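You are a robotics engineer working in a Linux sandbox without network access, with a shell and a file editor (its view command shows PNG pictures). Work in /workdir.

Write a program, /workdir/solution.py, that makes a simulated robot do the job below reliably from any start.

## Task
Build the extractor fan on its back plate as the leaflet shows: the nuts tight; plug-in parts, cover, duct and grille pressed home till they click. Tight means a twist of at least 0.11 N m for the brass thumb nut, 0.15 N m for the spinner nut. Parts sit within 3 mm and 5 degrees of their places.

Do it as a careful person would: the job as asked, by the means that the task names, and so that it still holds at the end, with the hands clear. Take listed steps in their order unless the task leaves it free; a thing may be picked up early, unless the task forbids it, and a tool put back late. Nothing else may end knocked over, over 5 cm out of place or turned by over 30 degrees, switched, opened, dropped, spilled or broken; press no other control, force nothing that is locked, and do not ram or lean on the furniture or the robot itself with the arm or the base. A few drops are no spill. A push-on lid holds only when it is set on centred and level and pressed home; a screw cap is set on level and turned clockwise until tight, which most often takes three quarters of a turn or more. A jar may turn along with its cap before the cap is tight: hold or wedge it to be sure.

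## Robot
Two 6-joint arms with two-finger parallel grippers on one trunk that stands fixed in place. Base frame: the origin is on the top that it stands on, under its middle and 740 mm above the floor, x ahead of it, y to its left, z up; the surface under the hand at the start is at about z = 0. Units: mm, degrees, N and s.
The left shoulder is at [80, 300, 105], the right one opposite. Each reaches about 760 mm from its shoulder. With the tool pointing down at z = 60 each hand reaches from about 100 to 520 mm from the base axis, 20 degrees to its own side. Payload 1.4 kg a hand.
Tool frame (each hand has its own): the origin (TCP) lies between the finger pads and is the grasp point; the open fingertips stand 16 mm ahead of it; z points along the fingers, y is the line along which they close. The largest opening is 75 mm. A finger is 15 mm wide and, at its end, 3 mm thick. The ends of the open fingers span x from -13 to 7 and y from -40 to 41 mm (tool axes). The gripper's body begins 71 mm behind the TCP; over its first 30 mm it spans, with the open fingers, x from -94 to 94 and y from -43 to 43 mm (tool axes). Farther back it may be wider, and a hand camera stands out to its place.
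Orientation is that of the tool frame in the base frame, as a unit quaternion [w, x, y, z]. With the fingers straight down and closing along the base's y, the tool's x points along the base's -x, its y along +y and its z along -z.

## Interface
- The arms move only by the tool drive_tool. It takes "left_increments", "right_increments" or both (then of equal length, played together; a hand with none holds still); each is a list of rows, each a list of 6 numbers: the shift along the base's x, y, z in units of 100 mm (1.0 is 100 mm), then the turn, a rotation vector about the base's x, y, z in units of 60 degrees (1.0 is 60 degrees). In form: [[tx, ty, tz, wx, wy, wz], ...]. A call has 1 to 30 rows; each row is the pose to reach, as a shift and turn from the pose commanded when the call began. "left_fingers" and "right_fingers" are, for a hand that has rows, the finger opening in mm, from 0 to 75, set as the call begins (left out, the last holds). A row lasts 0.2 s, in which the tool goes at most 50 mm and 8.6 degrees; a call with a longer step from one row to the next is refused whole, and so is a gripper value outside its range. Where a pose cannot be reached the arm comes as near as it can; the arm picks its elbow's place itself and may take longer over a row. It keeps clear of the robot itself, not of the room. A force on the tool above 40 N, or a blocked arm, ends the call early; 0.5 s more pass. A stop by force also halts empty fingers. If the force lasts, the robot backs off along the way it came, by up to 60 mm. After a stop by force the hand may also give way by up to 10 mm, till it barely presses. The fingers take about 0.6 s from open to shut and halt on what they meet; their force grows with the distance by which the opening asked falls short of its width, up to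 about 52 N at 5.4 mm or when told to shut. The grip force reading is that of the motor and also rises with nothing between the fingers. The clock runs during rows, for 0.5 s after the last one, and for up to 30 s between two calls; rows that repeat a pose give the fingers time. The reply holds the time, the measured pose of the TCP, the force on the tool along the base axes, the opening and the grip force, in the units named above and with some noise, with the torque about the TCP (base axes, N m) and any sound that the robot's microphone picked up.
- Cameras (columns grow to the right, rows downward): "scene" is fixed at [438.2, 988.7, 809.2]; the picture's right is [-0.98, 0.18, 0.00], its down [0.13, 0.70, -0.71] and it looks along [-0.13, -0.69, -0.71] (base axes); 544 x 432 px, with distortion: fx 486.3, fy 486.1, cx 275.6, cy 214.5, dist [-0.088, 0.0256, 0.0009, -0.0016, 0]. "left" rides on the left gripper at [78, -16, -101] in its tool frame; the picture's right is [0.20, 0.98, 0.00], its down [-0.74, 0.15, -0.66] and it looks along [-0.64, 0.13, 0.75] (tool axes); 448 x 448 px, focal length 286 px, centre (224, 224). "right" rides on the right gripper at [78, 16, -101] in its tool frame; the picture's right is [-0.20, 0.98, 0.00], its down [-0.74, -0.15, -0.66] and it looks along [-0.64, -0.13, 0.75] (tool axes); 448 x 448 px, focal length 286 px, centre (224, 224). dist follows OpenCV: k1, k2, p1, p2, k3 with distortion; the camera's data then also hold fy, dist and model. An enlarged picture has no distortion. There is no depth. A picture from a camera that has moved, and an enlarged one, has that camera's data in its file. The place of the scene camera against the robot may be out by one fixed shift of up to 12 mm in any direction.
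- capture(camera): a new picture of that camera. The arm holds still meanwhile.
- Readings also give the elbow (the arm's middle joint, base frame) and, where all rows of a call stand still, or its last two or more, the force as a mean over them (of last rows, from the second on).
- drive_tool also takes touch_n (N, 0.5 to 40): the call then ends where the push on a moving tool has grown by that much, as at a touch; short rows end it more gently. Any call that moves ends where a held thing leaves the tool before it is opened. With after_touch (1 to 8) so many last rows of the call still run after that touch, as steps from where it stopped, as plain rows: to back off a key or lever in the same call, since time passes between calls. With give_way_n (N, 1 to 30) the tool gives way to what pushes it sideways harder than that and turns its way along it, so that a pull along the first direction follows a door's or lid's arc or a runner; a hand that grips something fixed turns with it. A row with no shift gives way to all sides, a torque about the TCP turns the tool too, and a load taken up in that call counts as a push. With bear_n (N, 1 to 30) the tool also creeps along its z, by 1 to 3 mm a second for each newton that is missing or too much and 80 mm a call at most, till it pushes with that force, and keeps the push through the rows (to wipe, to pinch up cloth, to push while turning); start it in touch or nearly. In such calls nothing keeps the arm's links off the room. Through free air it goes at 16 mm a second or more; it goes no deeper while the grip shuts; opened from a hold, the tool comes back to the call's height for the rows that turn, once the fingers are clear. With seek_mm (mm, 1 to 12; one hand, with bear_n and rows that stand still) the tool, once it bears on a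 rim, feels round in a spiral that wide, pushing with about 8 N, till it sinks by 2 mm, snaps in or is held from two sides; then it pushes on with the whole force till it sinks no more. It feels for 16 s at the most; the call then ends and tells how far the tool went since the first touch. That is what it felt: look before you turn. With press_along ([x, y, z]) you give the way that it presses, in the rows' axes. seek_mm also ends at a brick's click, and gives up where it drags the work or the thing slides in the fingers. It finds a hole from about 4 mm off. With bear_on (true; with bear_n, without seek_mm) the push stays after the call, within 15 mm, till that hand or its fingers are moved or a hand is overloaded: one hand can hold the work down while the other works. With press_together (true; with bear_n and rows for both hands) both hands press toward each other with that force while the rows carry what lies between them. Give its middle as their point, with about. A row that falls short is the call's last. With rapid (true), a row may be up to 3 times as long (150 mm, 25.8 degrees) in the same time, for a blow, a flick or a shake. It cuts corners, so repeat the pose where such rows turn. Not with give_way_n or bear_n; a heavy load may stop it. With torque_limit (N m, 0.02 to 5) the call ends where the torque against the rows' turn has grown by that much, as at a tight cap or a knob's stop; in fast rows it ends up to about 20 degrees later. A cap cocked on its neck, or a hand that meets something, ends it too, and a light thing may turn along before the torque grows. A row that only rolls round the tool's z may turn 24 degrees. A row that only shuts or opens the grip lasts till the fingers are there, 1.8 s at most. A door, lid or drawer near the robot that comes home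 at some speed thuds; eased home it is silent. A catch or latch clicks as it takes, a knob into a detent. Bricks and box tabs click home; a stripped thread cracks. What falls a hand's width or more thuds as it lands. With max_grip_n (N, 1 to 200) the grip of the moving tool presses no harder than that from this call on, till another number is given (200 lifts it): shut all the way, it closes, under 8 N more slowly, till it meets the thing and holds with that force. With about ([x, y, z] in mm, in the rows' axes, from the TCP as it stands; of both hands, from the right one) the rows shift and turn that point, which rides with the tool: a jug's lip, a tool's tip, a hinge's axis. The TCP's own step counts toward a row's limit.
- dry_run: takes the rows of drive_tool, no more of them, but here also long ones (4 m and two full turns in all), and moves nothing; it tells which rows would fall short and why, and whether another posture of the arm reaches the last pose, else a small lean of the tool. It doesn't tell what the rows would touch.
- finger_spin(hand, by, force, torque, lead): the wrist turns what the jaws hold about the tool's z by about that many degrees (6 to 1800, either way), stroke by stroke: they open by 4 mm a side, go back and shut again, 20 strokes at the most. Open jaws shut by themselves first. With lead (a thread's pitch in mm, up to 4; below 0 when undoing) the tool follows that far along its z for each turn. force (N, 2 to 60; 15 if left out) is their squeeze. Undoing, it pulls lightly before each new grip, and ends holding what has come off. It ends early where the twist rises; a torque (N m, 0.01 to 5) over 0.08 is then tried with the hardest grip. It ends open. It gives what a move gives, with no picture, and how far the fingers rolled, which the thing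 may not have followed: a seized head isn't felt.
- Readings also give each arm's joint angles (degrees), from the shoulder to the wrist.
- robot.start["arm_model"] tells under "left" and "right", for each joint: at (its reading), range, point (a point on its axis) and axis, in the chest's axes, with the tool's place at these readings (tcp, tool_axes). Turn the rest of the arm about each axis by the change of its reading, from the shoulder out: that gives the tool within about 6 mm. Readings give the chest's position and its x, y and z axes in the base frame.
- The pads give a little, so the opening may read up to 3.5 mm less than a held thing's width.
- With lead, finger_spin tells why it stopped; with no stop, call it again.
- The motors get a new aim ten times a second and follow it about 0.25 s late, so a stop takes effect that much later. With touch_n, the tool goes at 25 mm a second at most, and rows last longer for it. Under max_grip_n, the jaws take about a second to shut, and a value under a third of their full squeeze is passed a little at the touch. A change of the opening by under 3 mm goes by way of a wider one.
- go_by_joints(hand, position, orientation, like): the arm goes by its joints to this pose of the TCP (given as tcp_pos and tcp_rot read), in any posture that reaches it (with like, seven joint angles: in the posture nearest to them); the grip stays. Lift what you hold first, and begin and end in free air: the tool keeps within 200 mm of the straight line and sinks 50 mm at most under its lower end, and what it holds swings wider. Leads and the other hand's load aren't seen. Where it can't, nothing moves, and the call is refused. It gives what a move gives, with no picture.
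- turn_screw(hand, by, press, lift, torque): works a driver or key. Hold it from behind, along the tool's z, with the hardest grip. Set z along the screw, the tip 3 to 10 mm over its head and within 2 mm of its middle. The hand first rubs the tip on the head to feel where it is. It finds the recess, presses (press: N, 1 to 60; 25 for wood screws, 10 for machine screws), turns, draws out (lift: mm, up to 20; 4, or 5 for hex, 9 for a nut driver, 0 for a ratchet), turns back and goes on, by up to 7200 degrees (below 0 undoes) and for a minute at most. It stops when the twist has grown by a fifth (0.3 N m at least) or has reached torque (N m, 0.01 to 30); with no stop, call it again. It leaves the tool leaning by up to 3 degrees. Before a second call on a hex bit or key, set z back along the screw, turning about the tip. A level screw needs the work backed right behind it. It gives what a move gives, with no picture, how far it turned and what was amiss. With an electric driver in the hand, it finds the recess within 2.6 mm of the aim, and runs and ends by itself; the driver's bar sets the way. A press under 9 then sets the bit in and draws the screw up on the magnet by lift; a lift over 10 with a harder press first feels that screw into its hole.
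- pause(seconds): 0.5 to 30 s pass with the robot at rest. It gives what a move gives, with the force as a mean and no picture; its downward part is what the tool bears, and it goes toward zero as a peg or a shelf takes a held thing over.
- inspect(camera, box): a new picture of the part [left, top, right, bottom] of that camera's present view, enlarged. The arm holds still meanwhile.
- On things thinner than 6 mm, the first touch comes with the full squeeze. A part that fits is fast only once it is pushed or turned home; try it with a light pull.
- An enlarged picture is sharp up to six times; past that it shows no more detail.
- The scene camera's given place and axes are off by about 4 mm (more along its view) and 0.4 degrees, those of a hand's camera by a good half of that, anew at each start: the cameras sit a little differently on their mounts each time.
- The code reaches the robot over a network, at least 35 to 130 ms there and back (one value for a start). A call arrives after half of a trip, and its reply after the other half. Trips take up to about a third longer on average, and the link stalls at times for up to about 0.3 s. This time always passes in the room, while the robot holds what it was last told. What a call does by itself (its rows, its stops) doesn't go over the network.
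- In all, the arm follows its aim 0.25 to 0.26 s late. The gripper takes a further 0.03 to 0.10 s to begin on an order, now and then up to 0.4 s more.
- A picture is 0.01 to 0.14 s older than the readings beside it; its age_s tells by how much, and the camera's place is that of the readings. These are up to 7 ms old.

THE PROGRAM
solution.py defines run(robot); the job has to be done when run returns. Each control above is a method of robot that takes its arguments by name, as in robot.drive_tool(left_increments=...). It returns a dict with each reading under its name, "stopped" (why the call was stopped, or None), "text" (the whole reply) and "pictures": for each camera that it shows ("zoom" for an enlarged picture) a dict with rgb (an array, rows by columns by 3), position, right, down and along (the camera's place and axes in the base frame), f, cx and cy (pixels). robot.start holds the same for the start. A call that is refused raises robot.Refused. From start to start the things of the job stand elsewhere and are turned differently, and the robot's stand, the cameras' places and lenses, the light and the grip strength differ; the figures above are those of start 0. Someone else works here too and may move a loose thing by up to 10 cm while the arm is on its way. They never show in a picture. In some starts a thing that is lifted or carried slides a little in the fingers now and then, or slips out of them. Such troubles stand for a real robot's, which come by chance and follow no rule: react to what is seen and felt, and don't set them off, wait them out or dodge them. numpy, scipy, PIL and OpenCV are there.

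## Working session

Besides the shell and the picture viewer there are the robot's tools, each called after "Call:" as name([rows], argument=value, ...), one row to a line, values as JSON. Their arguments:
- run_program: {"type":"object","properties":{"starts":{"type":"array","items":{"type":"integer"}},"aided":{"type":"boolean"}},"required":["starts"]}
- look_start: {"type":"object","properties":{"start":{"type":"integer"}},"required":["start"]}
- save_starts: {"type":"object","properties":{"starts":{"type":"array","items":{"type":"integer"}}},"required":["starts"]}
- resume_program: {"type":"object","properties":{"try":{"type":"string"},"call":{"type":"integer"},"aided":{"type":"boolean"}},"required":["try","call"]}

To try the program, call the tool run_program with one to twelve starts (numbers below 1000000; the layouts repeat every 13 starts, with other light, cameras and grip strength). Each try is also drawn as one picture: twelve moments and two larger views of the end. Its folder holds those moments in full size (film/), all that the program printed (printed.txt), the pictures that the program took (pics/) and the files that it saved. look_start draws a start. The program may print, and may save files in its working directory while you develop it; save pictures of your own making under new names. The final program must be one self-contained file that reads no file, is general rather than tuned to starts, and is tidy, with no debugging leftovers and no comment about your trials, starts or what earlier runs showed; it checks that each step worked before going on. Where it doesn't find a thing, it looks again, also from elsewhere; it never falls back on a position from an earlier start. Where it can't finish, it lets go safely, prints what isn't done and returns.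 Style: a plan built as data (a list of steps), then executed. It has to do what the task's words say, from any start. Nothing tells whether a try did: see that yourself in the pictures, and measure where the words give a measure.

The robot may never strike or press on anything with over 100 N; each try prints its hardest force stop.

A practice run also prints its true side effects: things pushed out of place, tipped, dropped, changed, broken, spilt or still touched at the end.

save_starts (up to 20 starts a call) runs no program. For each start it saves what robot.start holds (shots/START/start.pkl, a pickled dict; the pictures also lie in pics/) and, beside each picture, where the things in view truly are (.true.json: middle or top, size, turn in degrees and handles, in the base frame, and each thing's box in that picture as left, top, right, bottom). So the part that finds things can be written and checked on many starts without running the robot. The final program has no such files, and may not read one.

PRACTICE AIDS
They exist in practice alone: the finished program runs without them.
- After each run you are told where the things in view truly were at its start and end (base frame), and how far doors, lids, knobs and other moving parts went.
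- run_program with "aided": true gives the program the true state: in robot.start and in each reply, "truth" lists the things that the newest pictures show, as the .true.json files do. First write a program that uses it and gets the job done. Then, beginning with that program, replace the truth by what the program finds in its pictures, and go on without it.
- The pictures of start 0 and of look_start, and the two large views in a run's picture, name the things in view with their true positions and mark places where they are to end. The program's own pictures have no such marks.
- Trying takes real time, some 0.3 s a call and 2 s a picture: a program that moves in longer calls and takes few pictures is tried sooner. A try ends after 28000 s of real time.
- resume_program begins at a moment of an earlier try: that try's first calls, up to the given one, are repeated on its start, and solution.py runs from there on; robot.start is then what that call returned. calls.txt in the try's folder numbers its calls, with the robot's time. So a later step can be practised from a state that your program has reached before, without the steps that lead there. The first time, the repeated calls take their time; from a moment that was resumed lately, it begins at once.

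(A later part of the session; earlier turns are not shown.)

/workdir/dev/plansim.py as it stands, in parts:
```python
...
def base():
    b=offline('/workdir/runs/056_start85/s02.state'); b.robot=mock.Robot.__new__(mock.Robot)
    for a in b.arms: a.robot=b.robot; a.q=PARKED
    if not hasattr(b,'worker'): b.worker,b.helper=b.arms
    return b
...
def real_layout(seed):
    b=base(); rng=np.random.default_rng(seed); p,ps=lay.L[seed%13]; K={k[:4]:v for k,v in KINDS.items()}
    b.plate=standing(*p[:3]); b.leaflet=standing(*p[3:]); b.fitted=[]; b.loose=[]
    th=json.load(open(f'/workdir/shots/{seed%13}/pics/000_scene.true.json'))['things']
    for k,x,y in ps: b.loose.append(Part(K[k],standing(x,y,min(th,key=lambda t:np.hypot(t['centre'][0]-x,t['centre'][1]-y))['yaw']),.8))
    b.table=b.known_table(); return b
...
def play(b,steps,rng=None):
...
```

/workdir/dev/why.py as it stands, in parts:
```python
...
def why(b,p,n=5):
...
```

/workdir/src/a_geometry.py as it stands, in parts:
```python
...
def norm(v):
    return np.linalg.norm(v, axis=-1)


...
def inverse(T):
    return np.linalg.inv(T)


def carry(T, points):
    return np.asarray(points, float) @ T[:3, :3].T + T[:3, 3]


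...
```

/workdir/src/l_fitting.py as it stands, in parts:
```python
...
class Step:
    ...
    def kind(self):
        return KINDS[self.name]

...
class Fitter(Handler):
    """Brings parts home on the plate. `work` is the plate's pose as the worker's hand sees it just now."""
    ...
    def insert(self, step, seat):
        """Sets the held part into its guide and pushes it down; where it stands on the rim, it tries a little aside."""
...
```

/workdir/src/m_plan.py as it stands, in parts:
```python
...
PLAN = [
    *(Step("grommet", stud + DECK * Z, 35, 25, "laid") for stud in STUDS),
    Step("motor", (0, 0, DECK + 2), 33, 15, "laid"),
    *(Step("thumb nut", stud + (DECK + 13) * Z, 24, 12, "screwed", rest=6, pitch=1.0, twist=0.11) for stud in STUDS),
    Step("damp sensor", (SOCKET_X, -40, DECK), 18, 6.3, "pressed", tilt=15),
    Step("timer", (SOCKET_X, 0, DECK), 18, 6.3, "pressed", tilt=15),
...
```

```bash
cd /workdir; diff -ru backup/src_055 src | grep -v '^Only' | head -700
```

```text
diff -ru backup/src_055/a_geometry.py src/a_geometry.py
--- backup/src_055/a_geometry.py	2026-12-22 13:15:36.782855524 +0000
+++ src/a_geometry.py	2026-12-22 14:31:31.331671751 +0000
@@ -7,7 +7,7 @@
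 from collections import deque
 from contextlib import suppress
 from dataclasses import dataclass, replace
-from functools import cached_property, lru_cache
+from functools import cached_property, lru_cache, partial
 from heapq import heappop, heappush
 from itertools import islice, product
 
diff -ru backup/src_055/h_grips.py src/h_grips.py
--- backup/src_055/h_grips.py	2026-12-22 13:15:36.783033544 +0000
+++ src/h_grips.py	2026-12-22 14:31:31.332602722 +0000
@@ -89,7 +89,7 @@
     Kind("capacitor", 1, 0.1, 0, ("yellow", "wood"), all_round(15, 18), (ON_SIDE, ON_HEAD)),
     Kind("cover", 1, 0.5, 180, ("grey",),
          [Hold((0, y, 33 if skew else 20), heading(azimuth), 44, abs(y) / 3 + abs(skew), skew)
-          for y, azimuth, skew in product(range(-48, 49, 12), (0, 180), (0, -12, 12, -24, 24))]),
+          for y, azimuth, skew in product(range(-48, 49, 12), (0, 180), (0, -12, 12, -24, 24, -36, 36))]),
     Kind("impeller", 1, 0.4, 60, ("blue",), all_round(19.5, 38.5)),
     Kind("spinner nut", 1, 0.1, 0, ("grey",), all_round(3, 26), (ON_SIDE, ON_HEAD)),
     Kind("duct", 1, 1.2, 0, ("grey",), [Hold(61 * heading(azimuth) + 64 * Z, heading(azimuth + flip), 3, aside=-5)
@@ -161,7 +161,7 @@
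                    hand.distance(carry(inverse(T), self.kind.model.cloud)).min()) > 1.2
 
 
-TILTS = (0, 8, -8, 15, -15, 24, -24, 31, -31, 38, -38, 44, -44, 50, -50, -56, -62)
+TILTS = (0, 8, -8, 15, -15, 24, -24, 31, -31, 38, -38, -41, 44, -44, -47, 50, -50, -53, -56, -62)
 LOW_TILTS = (-44, 31)  # Beyond these the hand's body meets the table when the fingertips are near it.
 
 
diff -ru backup/src_055/i_bench.py src/i_bench.py
--- backup/src_055/i_bench.py	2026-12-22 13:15:36.783011744 +0000
+++ src/i_bench.py	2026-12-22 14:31:31.325752302 +0000
@@ -6,7 +6,7 @@
 FAR_SIDE = [Body(Model([block((365, 1000), (-800, 800), (0, 300), GREY, step=99)]), np.eye(4)),
             *(Body(WALL, standing(0, 0, yaw) @ standing(0, 455)) for yaw in (-45, -135))]
 LOW_AIR = Body(Model([block((-300, 1000), (-800, 800), (0, 95), GREY, step=99)]), np.eye(4))
-CELLS = np.array([(x, y, 10.0) for x in range(-30, 781, 30) for y in range(-480, 721, 30)])
+CELLS = np.array([(x, y, 10.0) for x in range(-30, 781, 30) for y in range(-720, 721, 30)])
 
 
 def around(point, spread):
@@ -23,11 +23,14 @@
 
 
 class Bench:
-    """What is known of the table and the things on it, and the moves between them."""
+    """What is known of the table and the things on it, and the moves between them.
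+
+    The arm that is nearer to the plate is the worker; the helper brings it the parts that it cannot reach.
+    """
 
     def __init__(self, robot):
         self.robot = robot
-        self.arms = self.left, self.right = Arm(robot, "left"), Arm(robot, "right")
+        self.arms = self.worker, self.helper = Arm(robot, "left"), Arm(robot, "right")
         self.gauge = Gauge(self.arms)
         self.plate = self.work = self.leaflet = self.table = None
         self.loose, self.fitted = [], []
@@ -52,7 +55,7 @@
                 + [part.body(unsure=unsure) for part in self.loose if part not in but])
 
     def other(self, arm):
-        return self.right if arm is self.left else self.left
+        return self.helper if arm is self.worker else self.worker
 
     def space(self, arm, opening=None, but=(), loaded=True):
         other = self.other(arm)
diff -ru backup/src_055/j_survey.py src/j_survey.py
--- backup/src_055/j_survey.py	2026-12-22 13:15:36.783076534 +0000
+++ src/j_survey.py	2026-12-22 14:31:31.328219415 +0000
@@ -7,6 +7,11 @@
 FAINT, LIKELY, SURE = 0.06, 0.3, 0.5
 
 
+def on_bench(points, plate):
+    """Whether points lie before the robot and within an arm's length to either side of the plate."""
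+    return (abs(points[:, 0] - 375) < 445) & (abs(points[:, 1] - plate[1, 3]) < 630)
+
+
 @dataclass(eq=False)
 class Look:
     """A wide picture of the table, with the posture of the robot as it was taken."""
@@ -100,16 +105,15 @@
         return Part(kind, kind.settled(result.move @ body.T, rest[2]),
                     score * result.match * nearness * (0.9 + 0.1 * max(rest[2, 2], 0)))
 
-    def parts(self, rests, others):
-        """Parts that may be in this picture besides the other bodies; rests gives the turns that each kind may have."""
+    def parts(self, rests, others, plate):
+        """Parts that may lie about the plate besides the other bodies; rests gives the turns that each kind may have."""
         camera, unexplained = self.camera, self.unexplained(others)
         for kind in rests:
             evidence = self.evidence(kind.hues, unexplained)
             mask = cv2.morphologyEx((evidence > 0).astype(np.uint8), cv2.MORPH_OPEN, np.ones((2, 2)))
             for patch in patches(mask, 25):
                 spots = self.view.spot(camera, patch, kind.model.middle[2])
-                near = ((norm(spots - camera[:3, 3]) < 620)
-                        & (abs(spots - CELLS.mean(0)) < np.ptp(CELLS, axis=0) / 2 + 40).all(1))
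+                near = (norm(spots - camera[:3, 3]) < 620) & on_bench(spots, plate)
                 if near.sum() < 25:
                     continue
                 width = self.view.f * kind.bulk / np.median(carry(inverse(camera), spots[near])[:, 2])
@@ -201,7 +205,7 @@
         reach = np.min([norm(CELLS - arm.chain.base) for arm in self.arms], 0)
         chance = np.clip((780 - reach) / 100, 0, 1)
         if self.plate is not None:
-            chance *= 0.1 + around(self.plate[:3, 3], 300)
+            chance *= (0.1 + around(self.plate[:3, 3], 300)) * on_bench(CELLS, self.plate)
         taken = self.scenery(but=[part for part in self.loose if part.merit < SURE]) + self.walls()
         chance *= np.min([body.model.distance(carry(inverse(body.T), CELLS - 6 * Z)) for body in taken], 0) > 8
         return self.unseen * (chance + sum(150 * (1 - part.merit) ** 4 * around(part.T[:3, 3], 25)
@@ -247,10 +251,10 @@
                 self.unseen = np.maximum(self.unseen, 3 * around(part.T[:3, 3], 70))
             part.merit *= (1 - bare) ** 2
         kinds = [kind for kind in KINDS.values() if sum(part.kind is kind for part in self.fitted) < kind.count]
-        self.sift(list(look.parts({kind: self.rests(kind) for kind in kinds}, others)), look)
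+        self.sift(list(look.parts({kind: self.rests(kind) for kind in kinds}, others, self.plate)), look)
         others += [part.body(unsure=True) for part in self.loose if part.merit >= SURE]
-        self.sift(list(look.parts({kind: self.rests(kind) for kind in kinds if self.lacking(kind) > 0}, others)),
-                  look, least)
+        lacking = {kind: self.rests(kind) for kind in kinds if self.lacking(kind) > 0}
+        self.sift(list(look.parts(lacking, others, self.plate)), look, least)
 
     def sift(self, found, look, least=LIKELY):
         """Keeps those of the known and the newly found parts that no better one clashes with."""
@@ -379,6 +383,7 @@
                 self.sight_plate(self.look_around(self.interest() * (0.2 + around(400 * X, 200)), self.arms))
         if self.plate is None:
             raise Stuck("the back plate is not to be seen")
+        self.worker, self.helper = sorted(self.arms, key=lambda arm: norm(self.plate[:3, 3] - arm.chain.base))
         for arm in self.arms:
             self.park(self.other(arm))
             self.calibrate(arm, 3)
@@ -388,7 +393,7 @@
                 break
             self.look_around(self.interest() * (CELLS[:, 0] > 450), self.arms)
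         self.unknown = [LOW_AIR]
-        for arm, views in ((self.right, 5), (self.left, 6)):
+        for arm, views in ((self.helper, 5), (self.worker, 6)):
             self.park(self.other(arm))
             self.calibrate(arm, views)
         self.find_leaflet()
diff -ru backup/src_055/k_handling.py src/k_handling.py
--- backup/src_055/k_handling.py	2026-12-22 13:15:36.783100164 +0000
+++ src/k_handling.py	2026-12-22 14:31:31.331821751 +0000
@@ -28,7 +28,7 @@
 
 def way_cost(space, poses, least):
     """The cost of passing through some poses of the tool; infinite if one is out of reach or has too little room."""
-    joints = [space.arm.chain.solve(T, 3.0) for T in poses]
+    joints = [space.arm.chain.solve(T, min(3.0, 2 * least)) for T in poses]
     if any(q is None for q in joints):
         return np.inf
     clear = np.inf
@@ -59,13 +59,13 @@
         alike = sum(hand is arm and norm(gap(T, poses[0])) < 25 for hand, T in self.failed_grips)
         return cost + 120 * hidden ** 2 + 20 * alike
 
-    def choose_grip(self, arm, part, onward=lambda grip: 0.0, but=()):
+    def choose_grip(self, arm, part, onward=lambda grip: 0.0, but=(), least=3.0):
         """The best grip on a loose part, or None; onward tells the cost of what is to follow with a grip."""
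         def own_cost(grip):
-            return grip.cost if arm.chain.solve(grip.on(part.T), 3.0) is not None and grip.fits else np.inf
+            return grip.cost if arm.chain.solve(grip.on(part.T)) is not None and grip.fits else np.inf
 
         grips = by_cost(grips_of(part.kind, tuple(part.up.round(4) + 0.0)), own_cost, onward,
-                        lambda grip: self.grip_cost(arm, part, grip, but))
+                        lambda grip: self.grip_cost(arm, part, grip, but, least))
         refusals = 0
         for grip in grips:
             before, at = (arm.chain.solve(grip.on(part.T, back)) for back in (grip.back, 0))
@@ -78,9 +78,9 @@
                 break
         return None
 
-    def choose_hand(self, part, but=()):
+    def choose_hand(self, part, **terms):
         """The arm that grips a part best, and its grip."""
-        options = [(arm, self.choose_grip(arm, part, but=but)) for arm in self.arms]
+        options = [(arm, self.choose_grip(arm, part, **terms)) for arm in self.arms]
         return min((option for option in options if option[1]), key=lambda option: option[1].cost, default=(None, None))
 
     def fit_held(self, arm, view, others, prior, spans, slip=SLIPS[0]):
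@@ -170,17 +170,17 @@
         self.slide(arm, backed(arm.tool, arm.hold.back))
 
     def free_spots(self, arm, kind):
-        """Places for a part on the table, those first that are roomy and handy for this arm and the left one."""
+        """Places for a part on the table, those first that are roomy and handy for this arm and the worker."""
         radius, height = kind.model.high[1:]
-        things, merits, spots = self.scenery(), {}, []
-        for x, y in product(range(100, 601, 20), range(-300, 561, 20)):
+        things, merits, spots, side = self.scenery(), {}, [], self.worker.chain.side
+        for x, y in product(range(100, 601, 20), side * np.arange(-300, 561, 20)):
             points = np.array([[x, y, 4.0], [x, y, 20.0]])
-            awkward = sum(weight * max(0, abs(norm(points[0] - hand.chain.base) - 320) - 70)
-                          for hand, weight in ((self.left, 0.4), (arm, 0.2)))
-            if awkward < 100 and self.table.distance(points[0] - 50 * Z) < -20:
+            reaches = norm(points[0] - [self.worker.chain.base, arm.chain.base])
+            if reaches.max() < 640 and self.table.distance(points[0] - 50 * Z) < -20:
                 room = distance_to(things, points, radius, 70 + height / 3)
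-                if room > 15 + height / 4:
-                    merits[x, y] = room - awkward - abs(y - 100) / 30
+                awkward = np.maximum(0, abs(reaches - 320) - 70) @ (0.4, 0.2) + abs(y - 100 * side) / 30
+                if room > 15:
+                    merits[x, y] = room - awkward - 50 * (room < 15 + height / 4)
         for x, y in sorted(merits, key=merits.get, reverse=True):
             if all(norm(spot - (x, y)) > 35 for spot in spots):
                 spots.append(np.array([x, y]))
@@ -191,11 +191,12 @@
         return [backed(T @ inverse(arm.held.T), back) for back in (arm.hold.back, 0)]
 
     def choose_spot(self, arm, suits):
-        """The pose in which to let the held part go: on the best free spot where it then suits, or else on any."""
+        """The pose in which to let the held part go: where it suits, else where the worker gets it, else anywhere."""
         kind, grip, before = arm.held.kind, arm.hold, arm.taken_from
         space = replace(self.space(arm, grip.opening, loaded=False), floor=-np.inf)
-        spots, R = self.free_spots(arm, kind)[:60] + [before.centre], levelled(before.T[:3, :3], grip.lands)
-        for R, test, least in ((R, suits, 8.0), (R, bool, 3.0), (before.T[:3, :3], bool, 3.0)):
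+        spots, R = self.free_spots(arm, kind)[:80] + [before.centre], levelled(before.T[:3, :3], grip.lands)
+        for R, test, least in ((R, suits, 8.0), (R, partial(self.choose_grip, self.worker), 3.0), (R, bool, 3.0),
+                               (before.T[:3, :3], bool, 3.0)):
             for spot in spots:
                 places = [kind.resting(turn(Z * yaw) @ R, spot) for yaw in range(0, 360, 15)]
                 places = by_cost(places, lambda T: way_cost(space, self.landing(arm, T), least))
@@ -228,26 +229,34 @@
         self.let_go(arm, grip.opening)
         return part
 
+    def move(self, arm, part, grip, suits):
+        """Takes a loose part to a free spot, if it can be to one where it suits. Gives the part as it rests there."""
+        self.park(self.other(arm))
+        self.pick(arm, part, grip)
+        self.park(arm)
+        moved = self.put_down(arm, suits)
+        if part.kind in self.fallen:
+            self.fallen[part.kind] = moved.T[:3, 2]
+        self.park(self.helper)
+        return moved
+
     def bring_near(self, part, suits, patience=2):
-        """Moves a loose part to a free spot where it suits; parts that are in the way of the hand go first."""
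-        self.park(self.left)
+        """Moves a loose part to where it suits, by one hand or by both in turn; parts that are in the way go first."""
+        self.park(self.worker)
         arm, grip = self.choose_hand(part)
         if grip is None and patience:
-            arm, grip = self.choose_hand(part, but=self.loose)
+            arm, grip = self.choose_hand(part, but=self.loose, least=1.0)
             for other in [other for other in self.loose if grip and other is not part]:
-                if self.grip_cost(arm, part, grip, [rest for rest in self.loose if rest is not other]) == np.inf:
+                if self.grip_cost(arm, part, grip, [rest for rest in self.loose if rest is not other], 1.0) == np.inf:
                     self.bring_near(other, lambda moved: norm(moved.T[:2, 3] - part.T[:2, 3]) > 150, patience - 1)
-            arm, grip = self.choose_hand(part)
+        if grip is None:
+            arm, grip = self.choose_hand(part, least=1.0)
         if grip is None:
             self.doubt(part, 70)
             raise Trouble(f"no hand can grip the {part.kind.name}")
-        self.park(self.other(arm))
-        self.pick(arm, part, grip)
-        self.park(arm)
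-        top = self.put_down(arm, suits).T[:3, 2]
-        if part.kind in self.fallen:
-            self.fallen[part.kind] = top
-        self.park(self.right)
+        part = self.move(arm, part, grip, suits)
+        if arm is self.helper and part.upright and not suits(part) and (grip := self.choose_grip(self.worker, part)):
+            self.move(self.worker, part, grip, suits)
 
     def uncover(self, kind):
         """Finds the loose parts of a kind after the largest part, which may hide one, has been moved."""
diff -ru backup/src_055/l_fitting.py src/l_fitting.py
--- backup/src_055/l_fitting.py	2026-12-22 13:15:36.783123294 +0000
+++ src/l_fitting.py	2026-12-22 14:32:55.550281056 +0000
@@ -58,7 +58,7 @@
 
 
 class Fitter(Handler):
-    """Brings parts home on the plate with the left hand. `work` is the plate's pose as that hand sees it just now."""
+    """Brings parts home on the plate. `work` is the plate's pose as the worker's hand sees it just now."""
 
     def __init__(self, robot):
         super().__init__(robot)
@@ -67,12 +67,12 @@
     @property
     def catches(self):
         """How many more catches hold than did as this attempt at a step began."""
-        return self.left.catches + self.right.catches
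+        return self.worker.catches + self.helper.catches
 
     def stroke_range(self, step):
         """The longest range of yaw, from its counter-clockwise end, through which the hand can turn a nut."""
         grip = next(grip for grip in grips_of(step.kind) if grip.tilt == SCREW_TILT)
-        space, yaws = self.space(self.left, grip.width + 9, loaded=False), np.arange(0, 360, 4)
+        space, yaws = self.space(self.worker, grip.width + 9, loaded=False), np.arange(0, 360, 4)
         turns = [[self.plate @ step.seat @ standing(0, 0, yaw - screw_yaw(grip.T), height) @ grip.T
                   for height in (0, step.rest)] for yaw in yaws]
         free = [way_cost(space, poses, 2.5) < np.inf for poses in turns]
@@ -91,7 +91,7 @@
             key = (T[:3].round(1) + 0.0).tobytes()
             if key not in known:
                 poses = [shifted(self.plate @ T, Z * h) for h in (0, step.entry, step.start)]
-                known[key] = way_cost(self.space(self.left, grip.width + 8, loaded=False),
+                known[key] = way_cost(self.space(self.worker, grip.width + 8, loaded=False),
                                       poses + [backed(poses[0], grip.back)], 1.5)
             return known[key]
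 
@@ -109,12 +109,12 @@
         return best
 
     def fetch(self, step):
-        """Gets a part into the left hand, by way of a free spot if need be. Gives the pose that it is to have."""
-        self.park(self.right)
+        """Gets a part into the worker's hand, by way of a free spot if need be. Gives the pose that it is to have."""
+        self.park(self.helper)
         seating = self.seating(step)
 
         def direct(part):
-            return part.upright and self.choose_grip(self.left, part, lambda grip: seating(grip)[0])
+            return part.upright and self.choose_grip(self.worker, part, lambda grip: seating(grip)[0])
 
         def handy(part):
             return direct(part) or not part.upright and any(
@@ -123,19 +123,19 @@
 
         for _ in range(6):
             parts = self.find(step.kind) or self.uncover(step.kind)
-            self.park(self.right)
+            self.park(self.helper)
             for part in parts:
                 grip = direct(part)
                 if grip:
-                    self.pick(self.left, part, grip)
+                    self.pick(self.worker, part, grip)
                     return seating(grip)[1]
             self.bring_near(min(parts, key=lambda part: min(norm(part.centre - arm.chain.base) for arm in self.arms)),
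                             handy)
-        raise Trouble(f"the left hand cannot take the {step.name}")
+        raise Trouble(f"the {self.worker.name} hand cannot take the {step.name}")
 
     def sight(self, step, seat, doubt):
         """Fits the plate, whose place is in doubt by so many mm, to new pictures. Gives the pictures."""
-        arm = self.left
+        arm = self.worker
         corners, entry = step.kind.model.corners, self.work @ seat @ pose(Z * step.entry)
         points = (carry(entry, corners * (1, 1, 0)),
                   carry(arm.tool @ arm.held.T if arm.held else self.work @ seat, corners))
@@ -162,41 +162,41 @@
         return views
 
     def hiding(self):
-        arm = self.left
+        arm = self.worker
         return ([self.hand(arm)] + [part.body(unsure=True) for part in self.loose]
                 + ([arm.held.body(arm.tool, True)] if arm.held else []))
 
     def fit_fitted(self, part, views, doubt):
         """Fits a part on the plate to some pictures. Gives its pose in the plate's frame, and the fit."""
         rest = [Body(PLATE, self.work)] + [other.body(self.work) for other in self.fitted if other is not part]
-        found = fit(views, self.left.camera, [part.body(self.work)], self.hiding() + rest, self.work @ part.T,
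+        found = fit(views, self.worker.camera, [part.body(self.work)], self.hiding() + rest, self.work @ part.T,
                     doubt, [2, 1.2, 0.8])
         return inverse(self.work) @ found.move @ self.work @ part.T, found
 
     def over(self, seat, height):
         """The tool's pose at which the held part stands at a height over a seat; a round part may keep its turn."""
-        held, seat = self.left.held, self.work @ seat
-        yaw = 0 if held.kind.period else yaw_of(inverse(seat) @ self.left.tool @ held.T)
+        held, seat = self.worker.held, self.work @ seat
+        yaw = 0 if held.kind.period else yaw_of(inverse(seat) @ self.worker.tool @ held.T)
         return seat @ standing(0, 0, yaw, height) @ inverse(held.T)
 
     def height(self, seat):
-        return (inverse(self.work @ seat) @ self.left.tool @ self.left.held.T)[2, 3]
+        return (inverse(self.work @ seat) @ self.worker.tool @ self.worker.held.T)[2, 3]
 
     def bear(self, goal, force, point):
         """Takes the tool toward a pose while a point of it pushes down with a force."""
-        arm = self.left
+        arm = self.worker
         q = arm.chain.solve(goal, -1.0)
         if q is None:
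-            raise Trouble("the left arm cannot reach")
+            raise Trouble(f"the {arm.name} arm cannot reach")
         self.check_move(arm, arm.push(q, -force * Z, point, 4 + int(norm(gap(arm.tool, goal)[:3]) / 4)))
 
     def bear_down(self, seat, height, force):
         """Pushes the held part toward a height over its seat."""
-        self.bear(self.over(seat, height), force, self.left.held.T[:3, 3])
+        self.bear(self.over(seat, height), force, self.worker.held.T[:3, 3])
 
     def approach(self, step, seat):
         """Brings the held part close over its guide. Gives its seat, which follows the part that it goes onto."""
-        arm, self.work = self.left, self.plate
+        arm, self.work = self.worker, self.plate
         self.travel(arm, arm.chain.solve(shifted(self.plate @ seat, Z * step.start) @ inverse(arm.held.T), 0.5))
         views = self.sight(step, seat, 2.0)
         for guide in (part for part in self.fitted if part.kind.name == step.onto):
@@ -211,7 +211,7 @@
 
     def rub(self, step, seat):
         """Rubs the held part lightly round on the mouth of its guide; an edge that hangs beside it is drawn in."""
-        arm, place = self.left, self.work @ seat
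+        arm, place = self.worker, self.work @ seat
         rim = carry(inverse(place) @ arm.tool @ arm.held.T, step.kind.model.corners * (1, 1, 0))
         low = rim[rim[:, 2].argmin()]
         shove = 3.0 * (low[2] < step.entry - 1.5) * place[:3, :3] @ unit((rim.mean(0) - low) * (1, 1, 0))
@@ -236,7 +236,7 @@
                     self.bear_down(seat, 0, force)
             if self.catches > 0:
                 return True
-            self.left.relax()
+            self.worker.relax()
             self.sight(step, seat, 0.8)
             if self.height(seat) < step.entry / 2 - 0.5:
                 return True
@@ -254,7 +254,7 @@
 
     def insert(self, step, seat):
         """Sets the held part into its guide and pushes it down; where it stands on the rim, it tries a little aside."""
-        arm = self.left
+        arm = self.worker
         sight = unit(carry(inverse(self.work), arm.camera[:3, 3]) * (1, 1, 0) - seat[:3, 3] * (1, 1, 0))
         for along, across in PROBES:
             aim = shifted(seat, along * sight + across * np.cross(Z, sight))
@@ -272,7 +272,7 @@
 
     def screw(self, step, seat):
         """Turns the held nut down by long strokes with a light grip, and tightens it by short, firm ones."""
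-        arm, grip, axis = self.left, self.left.hold, self.work @ pose(seat[:3, 3])
+        arm, grip, axis = self.worker, self.worker.hold, self.work @ pose(seat[:3, 3])
         opening, (first, last) = grip.width + 9, self.stroke_range(step)
         arm.held = None
 
@@ -292,7 +292,7 @@
             if arm.drive(path[:1] * wait + rows + rows[-1:] * 2, fingers, **options):
                 arm.grip(opening)
                 arm.anchor()
-            return start - yaw(), arm.reply["left_moment"][2] - WRIST_DRAG
+            return start - yaw(), arm.reply[f"{arm.name}_moment"][2] - WRIST_DRAG
 
         turned, due, misses, twists = 0, 360 * step.rest / step.pitch - 15, 0, []
         while turned < 720 * step.rest / step.pitch and misses < 3:
@@ -319,7 +319,7 @@
 
     def press_on(self, button, wanted):
         """Presses with the fingertips, harder till so many catches have taken."""
-        arm, above, touching = self.left, self.left.tool, self.work @ button
+        arm, above, touching = self.worker, self.worker.tool, self.work @ button
         arm.grip(2)
         self.slide(arm, shifted(touching, 6 * Z), 6.0)
         for force in LIGHT_PRESSES + HARD_PRESSES:
@@ -332,14 +332,14 @@
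         """Presses the latched parts home again if a catch has been heard to let go."""
         for step, button in self.buttons.items():
             poses = [shifted(self.plate @ button, height * Z) for height in (25, 6)]
-            if self.catches < 0 and way_cost(self.space(self.left, 2), poses, 2.0) < np.inf:
+            if self.catches < 0 and way_cost(self.space(self.worker, 2), poses, 2.0) < np.inf:
                 self.work = self.plate
-                self.travel(self.left, self.left.chain.solve(poses[0]), 2)
+                self.travel(self.worker, self.worker.chain.solve(poses[0]), 2)
                 self.sight(step, step.seat, 2.0)
                 self.press_on(button, -1)
         if self.catches < 0:
             print("A catch has let go, and has not taken again.")
-        self.left.catches = self.right.catches = 0
+        self.worker.catches = self.helper.catches = 0
 
     def latch(self, step, seat, held, held_at):
         """Makes sure that a part that has just been let go has clicked home; else it is taken out again."""
@@ -353,14 +353,14 @@
             if step.kind in self.fallen:
                 self.fallen[step.kind] = -Z
             raise Trouble(f"the {step.name} does not click home")
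-        self.left.catches -= 1
+        self.worker.catches -= 1
         self.fitted.append(Part(step.kind, seat))
         self.buttons = {other: T for other, T in self.buttons.items()
                         if step.kind.model.distance(carry(inverse(seat) @ T, lowest_tip(T))) > 3} | {step: button}
 
     def take_back(self, held, held_at):
         """Grips a part again that has just been let go."""
-        arm = self.left
+        arm = self.worker
         arm.grip(arm.hold.width + 9)
         self.slide(arm, held_at, 8.0)
         arm.grip(0, 5)
@@ -368,7 +368,7 @@
 
     def confirm(self, step, part):
         """Looks, from elsewhere too if need be, whether a part that has been let go sits in its place."""
-        arm, others = self.left, None
+        arm, others = self.worker, None
         self.fitted.append(part)
         for _ in range(4):
             with suppress(Trouble):
@@ -384,7 +384,7 @@
 
     def install(self, step):
         """Carries out a step of the plan."""
-        arm = self.left
+        arm = self.worker
         self.secure()
         seat = self.approach(step, self.fetch(step))
         self.insert(step, seat)
@@ -417,7 +417,7 @@
 
     def withdraw(self):
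         """Puts down what is held, and takes the hands away from the work."""
-        for action in (self.empty_hands, self.empty_hands, lambda: self.park(self.left), lambda: self.park(self.right)):
+        for action in (self.empty_hands, self.empty_hands, lambda: self.park(self.worker), lambda: self.park(self.helper)):
             try:
                 action()
             except (Trouble, self.robot.Refused) as trouble:
```

```bash
cd /workdir; sed -i "s/    if not hasattr(b,'worker'): b.worker,b.helper=b.arms/    if not hasattr(b,'worker'): b.worker,b.helper=b.arms\n    b.unseen=np.ones(len(CELLS))/" dev/plansim.py; cat dev/xlib.py | head -40; (timeout 550 python dev/plansim.py "list(range(1001,1060,2))" > /tmp/ps1.txt 2>&1 &) ; timeout 550 python dev/plansim.py "list(range(1044,1100,2))" > /tmp/ps2.txt 2>&1; cat /tmp/ps1.txt /tmp/ps2.txt | cut -c1-400
```

```text
"""Helpers for experiments: from xlib import *"""
import sys,os,pickle,time,json; sys.path.insert(0,'/workdir/dev')
from mock import S,NAMES,lib
globals().update({k:v for k,v in vars(S).items() if not k.startswith('__')})
def truth_parts(b,layout):
    for t in json.load(open(f'/workdir/shots/{layout}/pics/000_scene.true.json'))['things']:
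        T=standing(*t['centre'][:2],t['yaw'])
        if 'leaflet' in t['name']: b.leaflet=T
        else: b.loose.append(Part(KINDS[NAMES[t['name']]],T@pose((0,-11*(t['name']=='fan motor'),0)),0.8))
class P(pickle.Pickler):
    def persistent_id(s,o):
        if o is s.robot: return 'robot'
        if isinstance(o,Kind): return o.name
    def reducer_override(s,o):
        if isinstance(o,View): return (_view,(o.rgb,o.f,o.centre,o.read))
        return NotImplemented
def _view(rgb,f,c,read): return View(dict(rgb=rgb,f=f,cx=c[0]+.5,cy=c[1]+.5,position=read[:3,3],right=read[:3,0],down=read[:3,1],along=read[:3,2]))
class U(pickle.Unpickler):
    def persistent_load(s,i): return s.robot if i=='robot' else KINDS[i]
def save(b,name,looks=True):
    for a in b.arms: a.reply={k:v for k,v in a.reply.items() if k!='pictures'}
    keep=b.looks
    if not looks: b.looks=[replace(l,view=None) for l in keep]
    with open(name+'.state','wb') as f: p=P(f); p.robot=b.robot; p.dump(b)
    b.looks=keep
def restore(robot,path):
    u=U(open(path,'rb')); u.robot=robot; b=u.load()
    r=robot.pause(seconds=0.5)
    for a in b.arms:
        q=a.q; a.note(r)
        if abs(q-a.q).max()>.25: print('restore: q differs',a.name,a.q-q)
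    return b
def offline(path):
    u=U(open(path,'rb')); u.robot=None; b=u.load(); b.__dict__.setdefault('fallen',{}); return b
def show(views,cam,targets,others,name):
    lib.sheet([lib.overlay(S,v,cam,targets,others,2) for v in views],name,2)
def extra(a): return [l for l in a.reply['text'].split('\n') if l and ('out of reach' in l or not l.startswith(('left','right','clock','chest','stops so far')))]
def tru(a,name): return [(t['centre'],t['yaw'],t['tilt']) for t in a.reply.get('truth',[]) if name in t['name']]
def pic(path):
    from PIL import Image
1001 | [425. 169.] | 21s
1003 | [389. 133.] | 19s | grommet[3s]: l-31(603,218)duct l-31(611,209) l0(160,40)
1011 | [460. 134.] | 19s
1015 | [380. 319.] | 16s | grommet[3s]: l8(458,530)duct l-38(571,601) l0(220,120)
1021 | [425.  99.] | 16s
1031 | [381. 221.] | 18s
1037 | [460. 134.] | 20s | grommet[4s]: l-41(683,253)duct l-38(657,166) l0(100,-80)
1041 | [380. 319.] | 21s | thumb nut[4s]: l8(458,530)duct l0(422,529) l-15(220,120)
1051 | [380. 221.] | 15s
1050 | [460. 134.] | 22s | grommet[1s]: !!no hand can grip the grommet !!no hand can grip the grommet FAILED
1054 | [380. 319.] | 15s | grommet[3s]: l8(458,530)duct l-38(581,622) l0(220,120)
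1060 | [425.  99.] | 14s
1068 | [389. 133.] | 17s | grommet[3s]: l-31(603,218)duct l-44(681,176) l0(160,40)
1070 | [381. 221.] | 17s
1076 | [460. 134.] | 21s | thumb nut[2s]: !!no hand can grip the thumb nut !!no hand can grip the thumb nut FAILED
1080 | [380. 319.] | 17s
1090 | [380. 221.] | 15s
```

```bash
cd /workdir; cat dev/why.py; cat > /tmp/w.py <<'E'
import sys; sys.path.insert(0,'/workdir/dev')
import plansim
from plansim import *
from why import why
old=Fitter.doubt
def doubt(b,part,r):
    print('doubt',part.kind.name,part.T[:3,3].round(), 'reach',[norm(part.centre-a.chain.base).round() for a in b.arms], 'local',carry(inverse(b.plate),part.T[:3,3]).round()); why(b,part); raise SystemExit
Fitter.doubt=doubt
seed=int(sys.argv[1])
b=real_layout(seed); print(play(b,PLAN,np.random.default_rng(seed)))
E
timeout 100 python /tmp/w.py 1050; timeout 100 python /tmp/w.py 1076
```

```text
import sys; sys.path.insert(0,'/workdir/dev')
from xlib import *
KEY={id(m):k for k,m in MODELS.items()}|{id(PLATE):'plate',id(LEAFLET):'leaflet',id(MAST):'mast',id(ARM_FOOT):'foot',id(WALL):'wall'}
def why(b,p,n=5):
  res=[]
  for arm in b.arms:
   for g in grips_of(p.kind):
    qs=[arm.chain.solve(g.on(p.T,g.back*s),0.0) for s in (0,.5,1)]
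    if any(q is None for q in qs): continue
    sp=b.space(arm,g.opening,b.loose,False); worst=(99,)
        T,balls=arm.chain.tool(q),arm_balls(arm.chain,q); pts=sp.points(T)
        bf=np.flatnonzero(hand_model(round(sp.opening)).cloud[:,2]<-40)
        c={'hand-'+KEY[id(bd.model)]:distance_to([bd],pts) for bd in sp.bodies}
        c|={'ball%d-'%j+KEY[id(bd.model)]:distance_to([bd],balls[j:j+1,:3],balls[j:j+1,3]) for bd in sp.bodies for j in range(11)}
        c['floor']=min((balls[:11,2]-balls[:11,3]).min(),pts[bf,2].min())-4
        s=sorted(c,key=c.get)[:2]
        worst=min(worst,(round(float(c[s[0]]),1),k,s[0],round(float(c[s[1]]),1),s[1]))
    res.append((worst,arm.name,g.tilt,round(yaw_of(g.on(p.T))),bool(g.fits),qs[0].round(),'room %.1f'%room_of(qs[0]).min()))
  for r in sorted(res,key=lambda r:-r[0][0])[:n]: print('  ',r)
doubt grommet [655.  45.   0.] reach [np.float64(662.0), np.float64(683.0)] local [-75. 201.   0.]
   ((-1.8, 0, 'ball0-plate', 12.2, 'floor'), 'left', -44, -15, True, array([24., 72., 24., 44., 96.,  4.]), 'room 0.9')
   ((-2.8, 0, 'floor', 17.7, 'ball0-plate'), 'left', -50, 9, True, array([ 29.,  73.,  24.,  43., 118.,  24.]), 'room 0.9')
   ((-2.8, 0, 'floor', 21.1, 'hand-leaflet'), 'right', -50, 45, True, array([ 29.,  74.,  21.,  34.,  79., -12.]), 'room 0.3')
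   ((-2.8, 0, 'floor', 16.6, 'ball0-plate'), 'right', -50, 21, True, array([ 33.,  71.,  27.,  30., 101.,   6.]), 'room 1.5')
   ((-2.8, 0, 'floor', 25.5, 'hand-leaflet'), 'right', -50, 33, True, array([31., 69., 31., 27., 90., -3.]), 'room 2.2')
doubt thumb nut [659.  40.   0.] reach [np.float64(668.0), np.float64(684.0)] local [-74. 208.   0.]
   ((7.7, 0, 'floor', 20.2, 'hand-leaflet'), 'right', -50, 27, True, array([31., 71., 26., 32., 95.,  1.]), 'room 1.1')
   ((7.7, 0, 'floor', 19.8, 'hand-leaflet'), 'right', -50, 39, True, array([29., 73., 21., 34., 84., -8.]), 'room 0.3')
   ((4.7, 1, 'ball0-plate', 19.7, 'floor'), 'left', -50, 3, True, array([ 28.,  71.,  25.,  41., 113.,  19.]), 'room 1.1')
   ((0.3, 1, 'ball0-motor', 0.9, 'ball0-plate'), 'left', -47, -21, True, array([24., 67., 34., 36., 92., -0.]), 'room 2.7')
   ((0.1, 0, 'floor', 11.2, 'ball0-plate'), 'left', -53, 3, True, array([ 28.,  65.,  40.,  30., 114.,  18.]), 'room 4.0')
```

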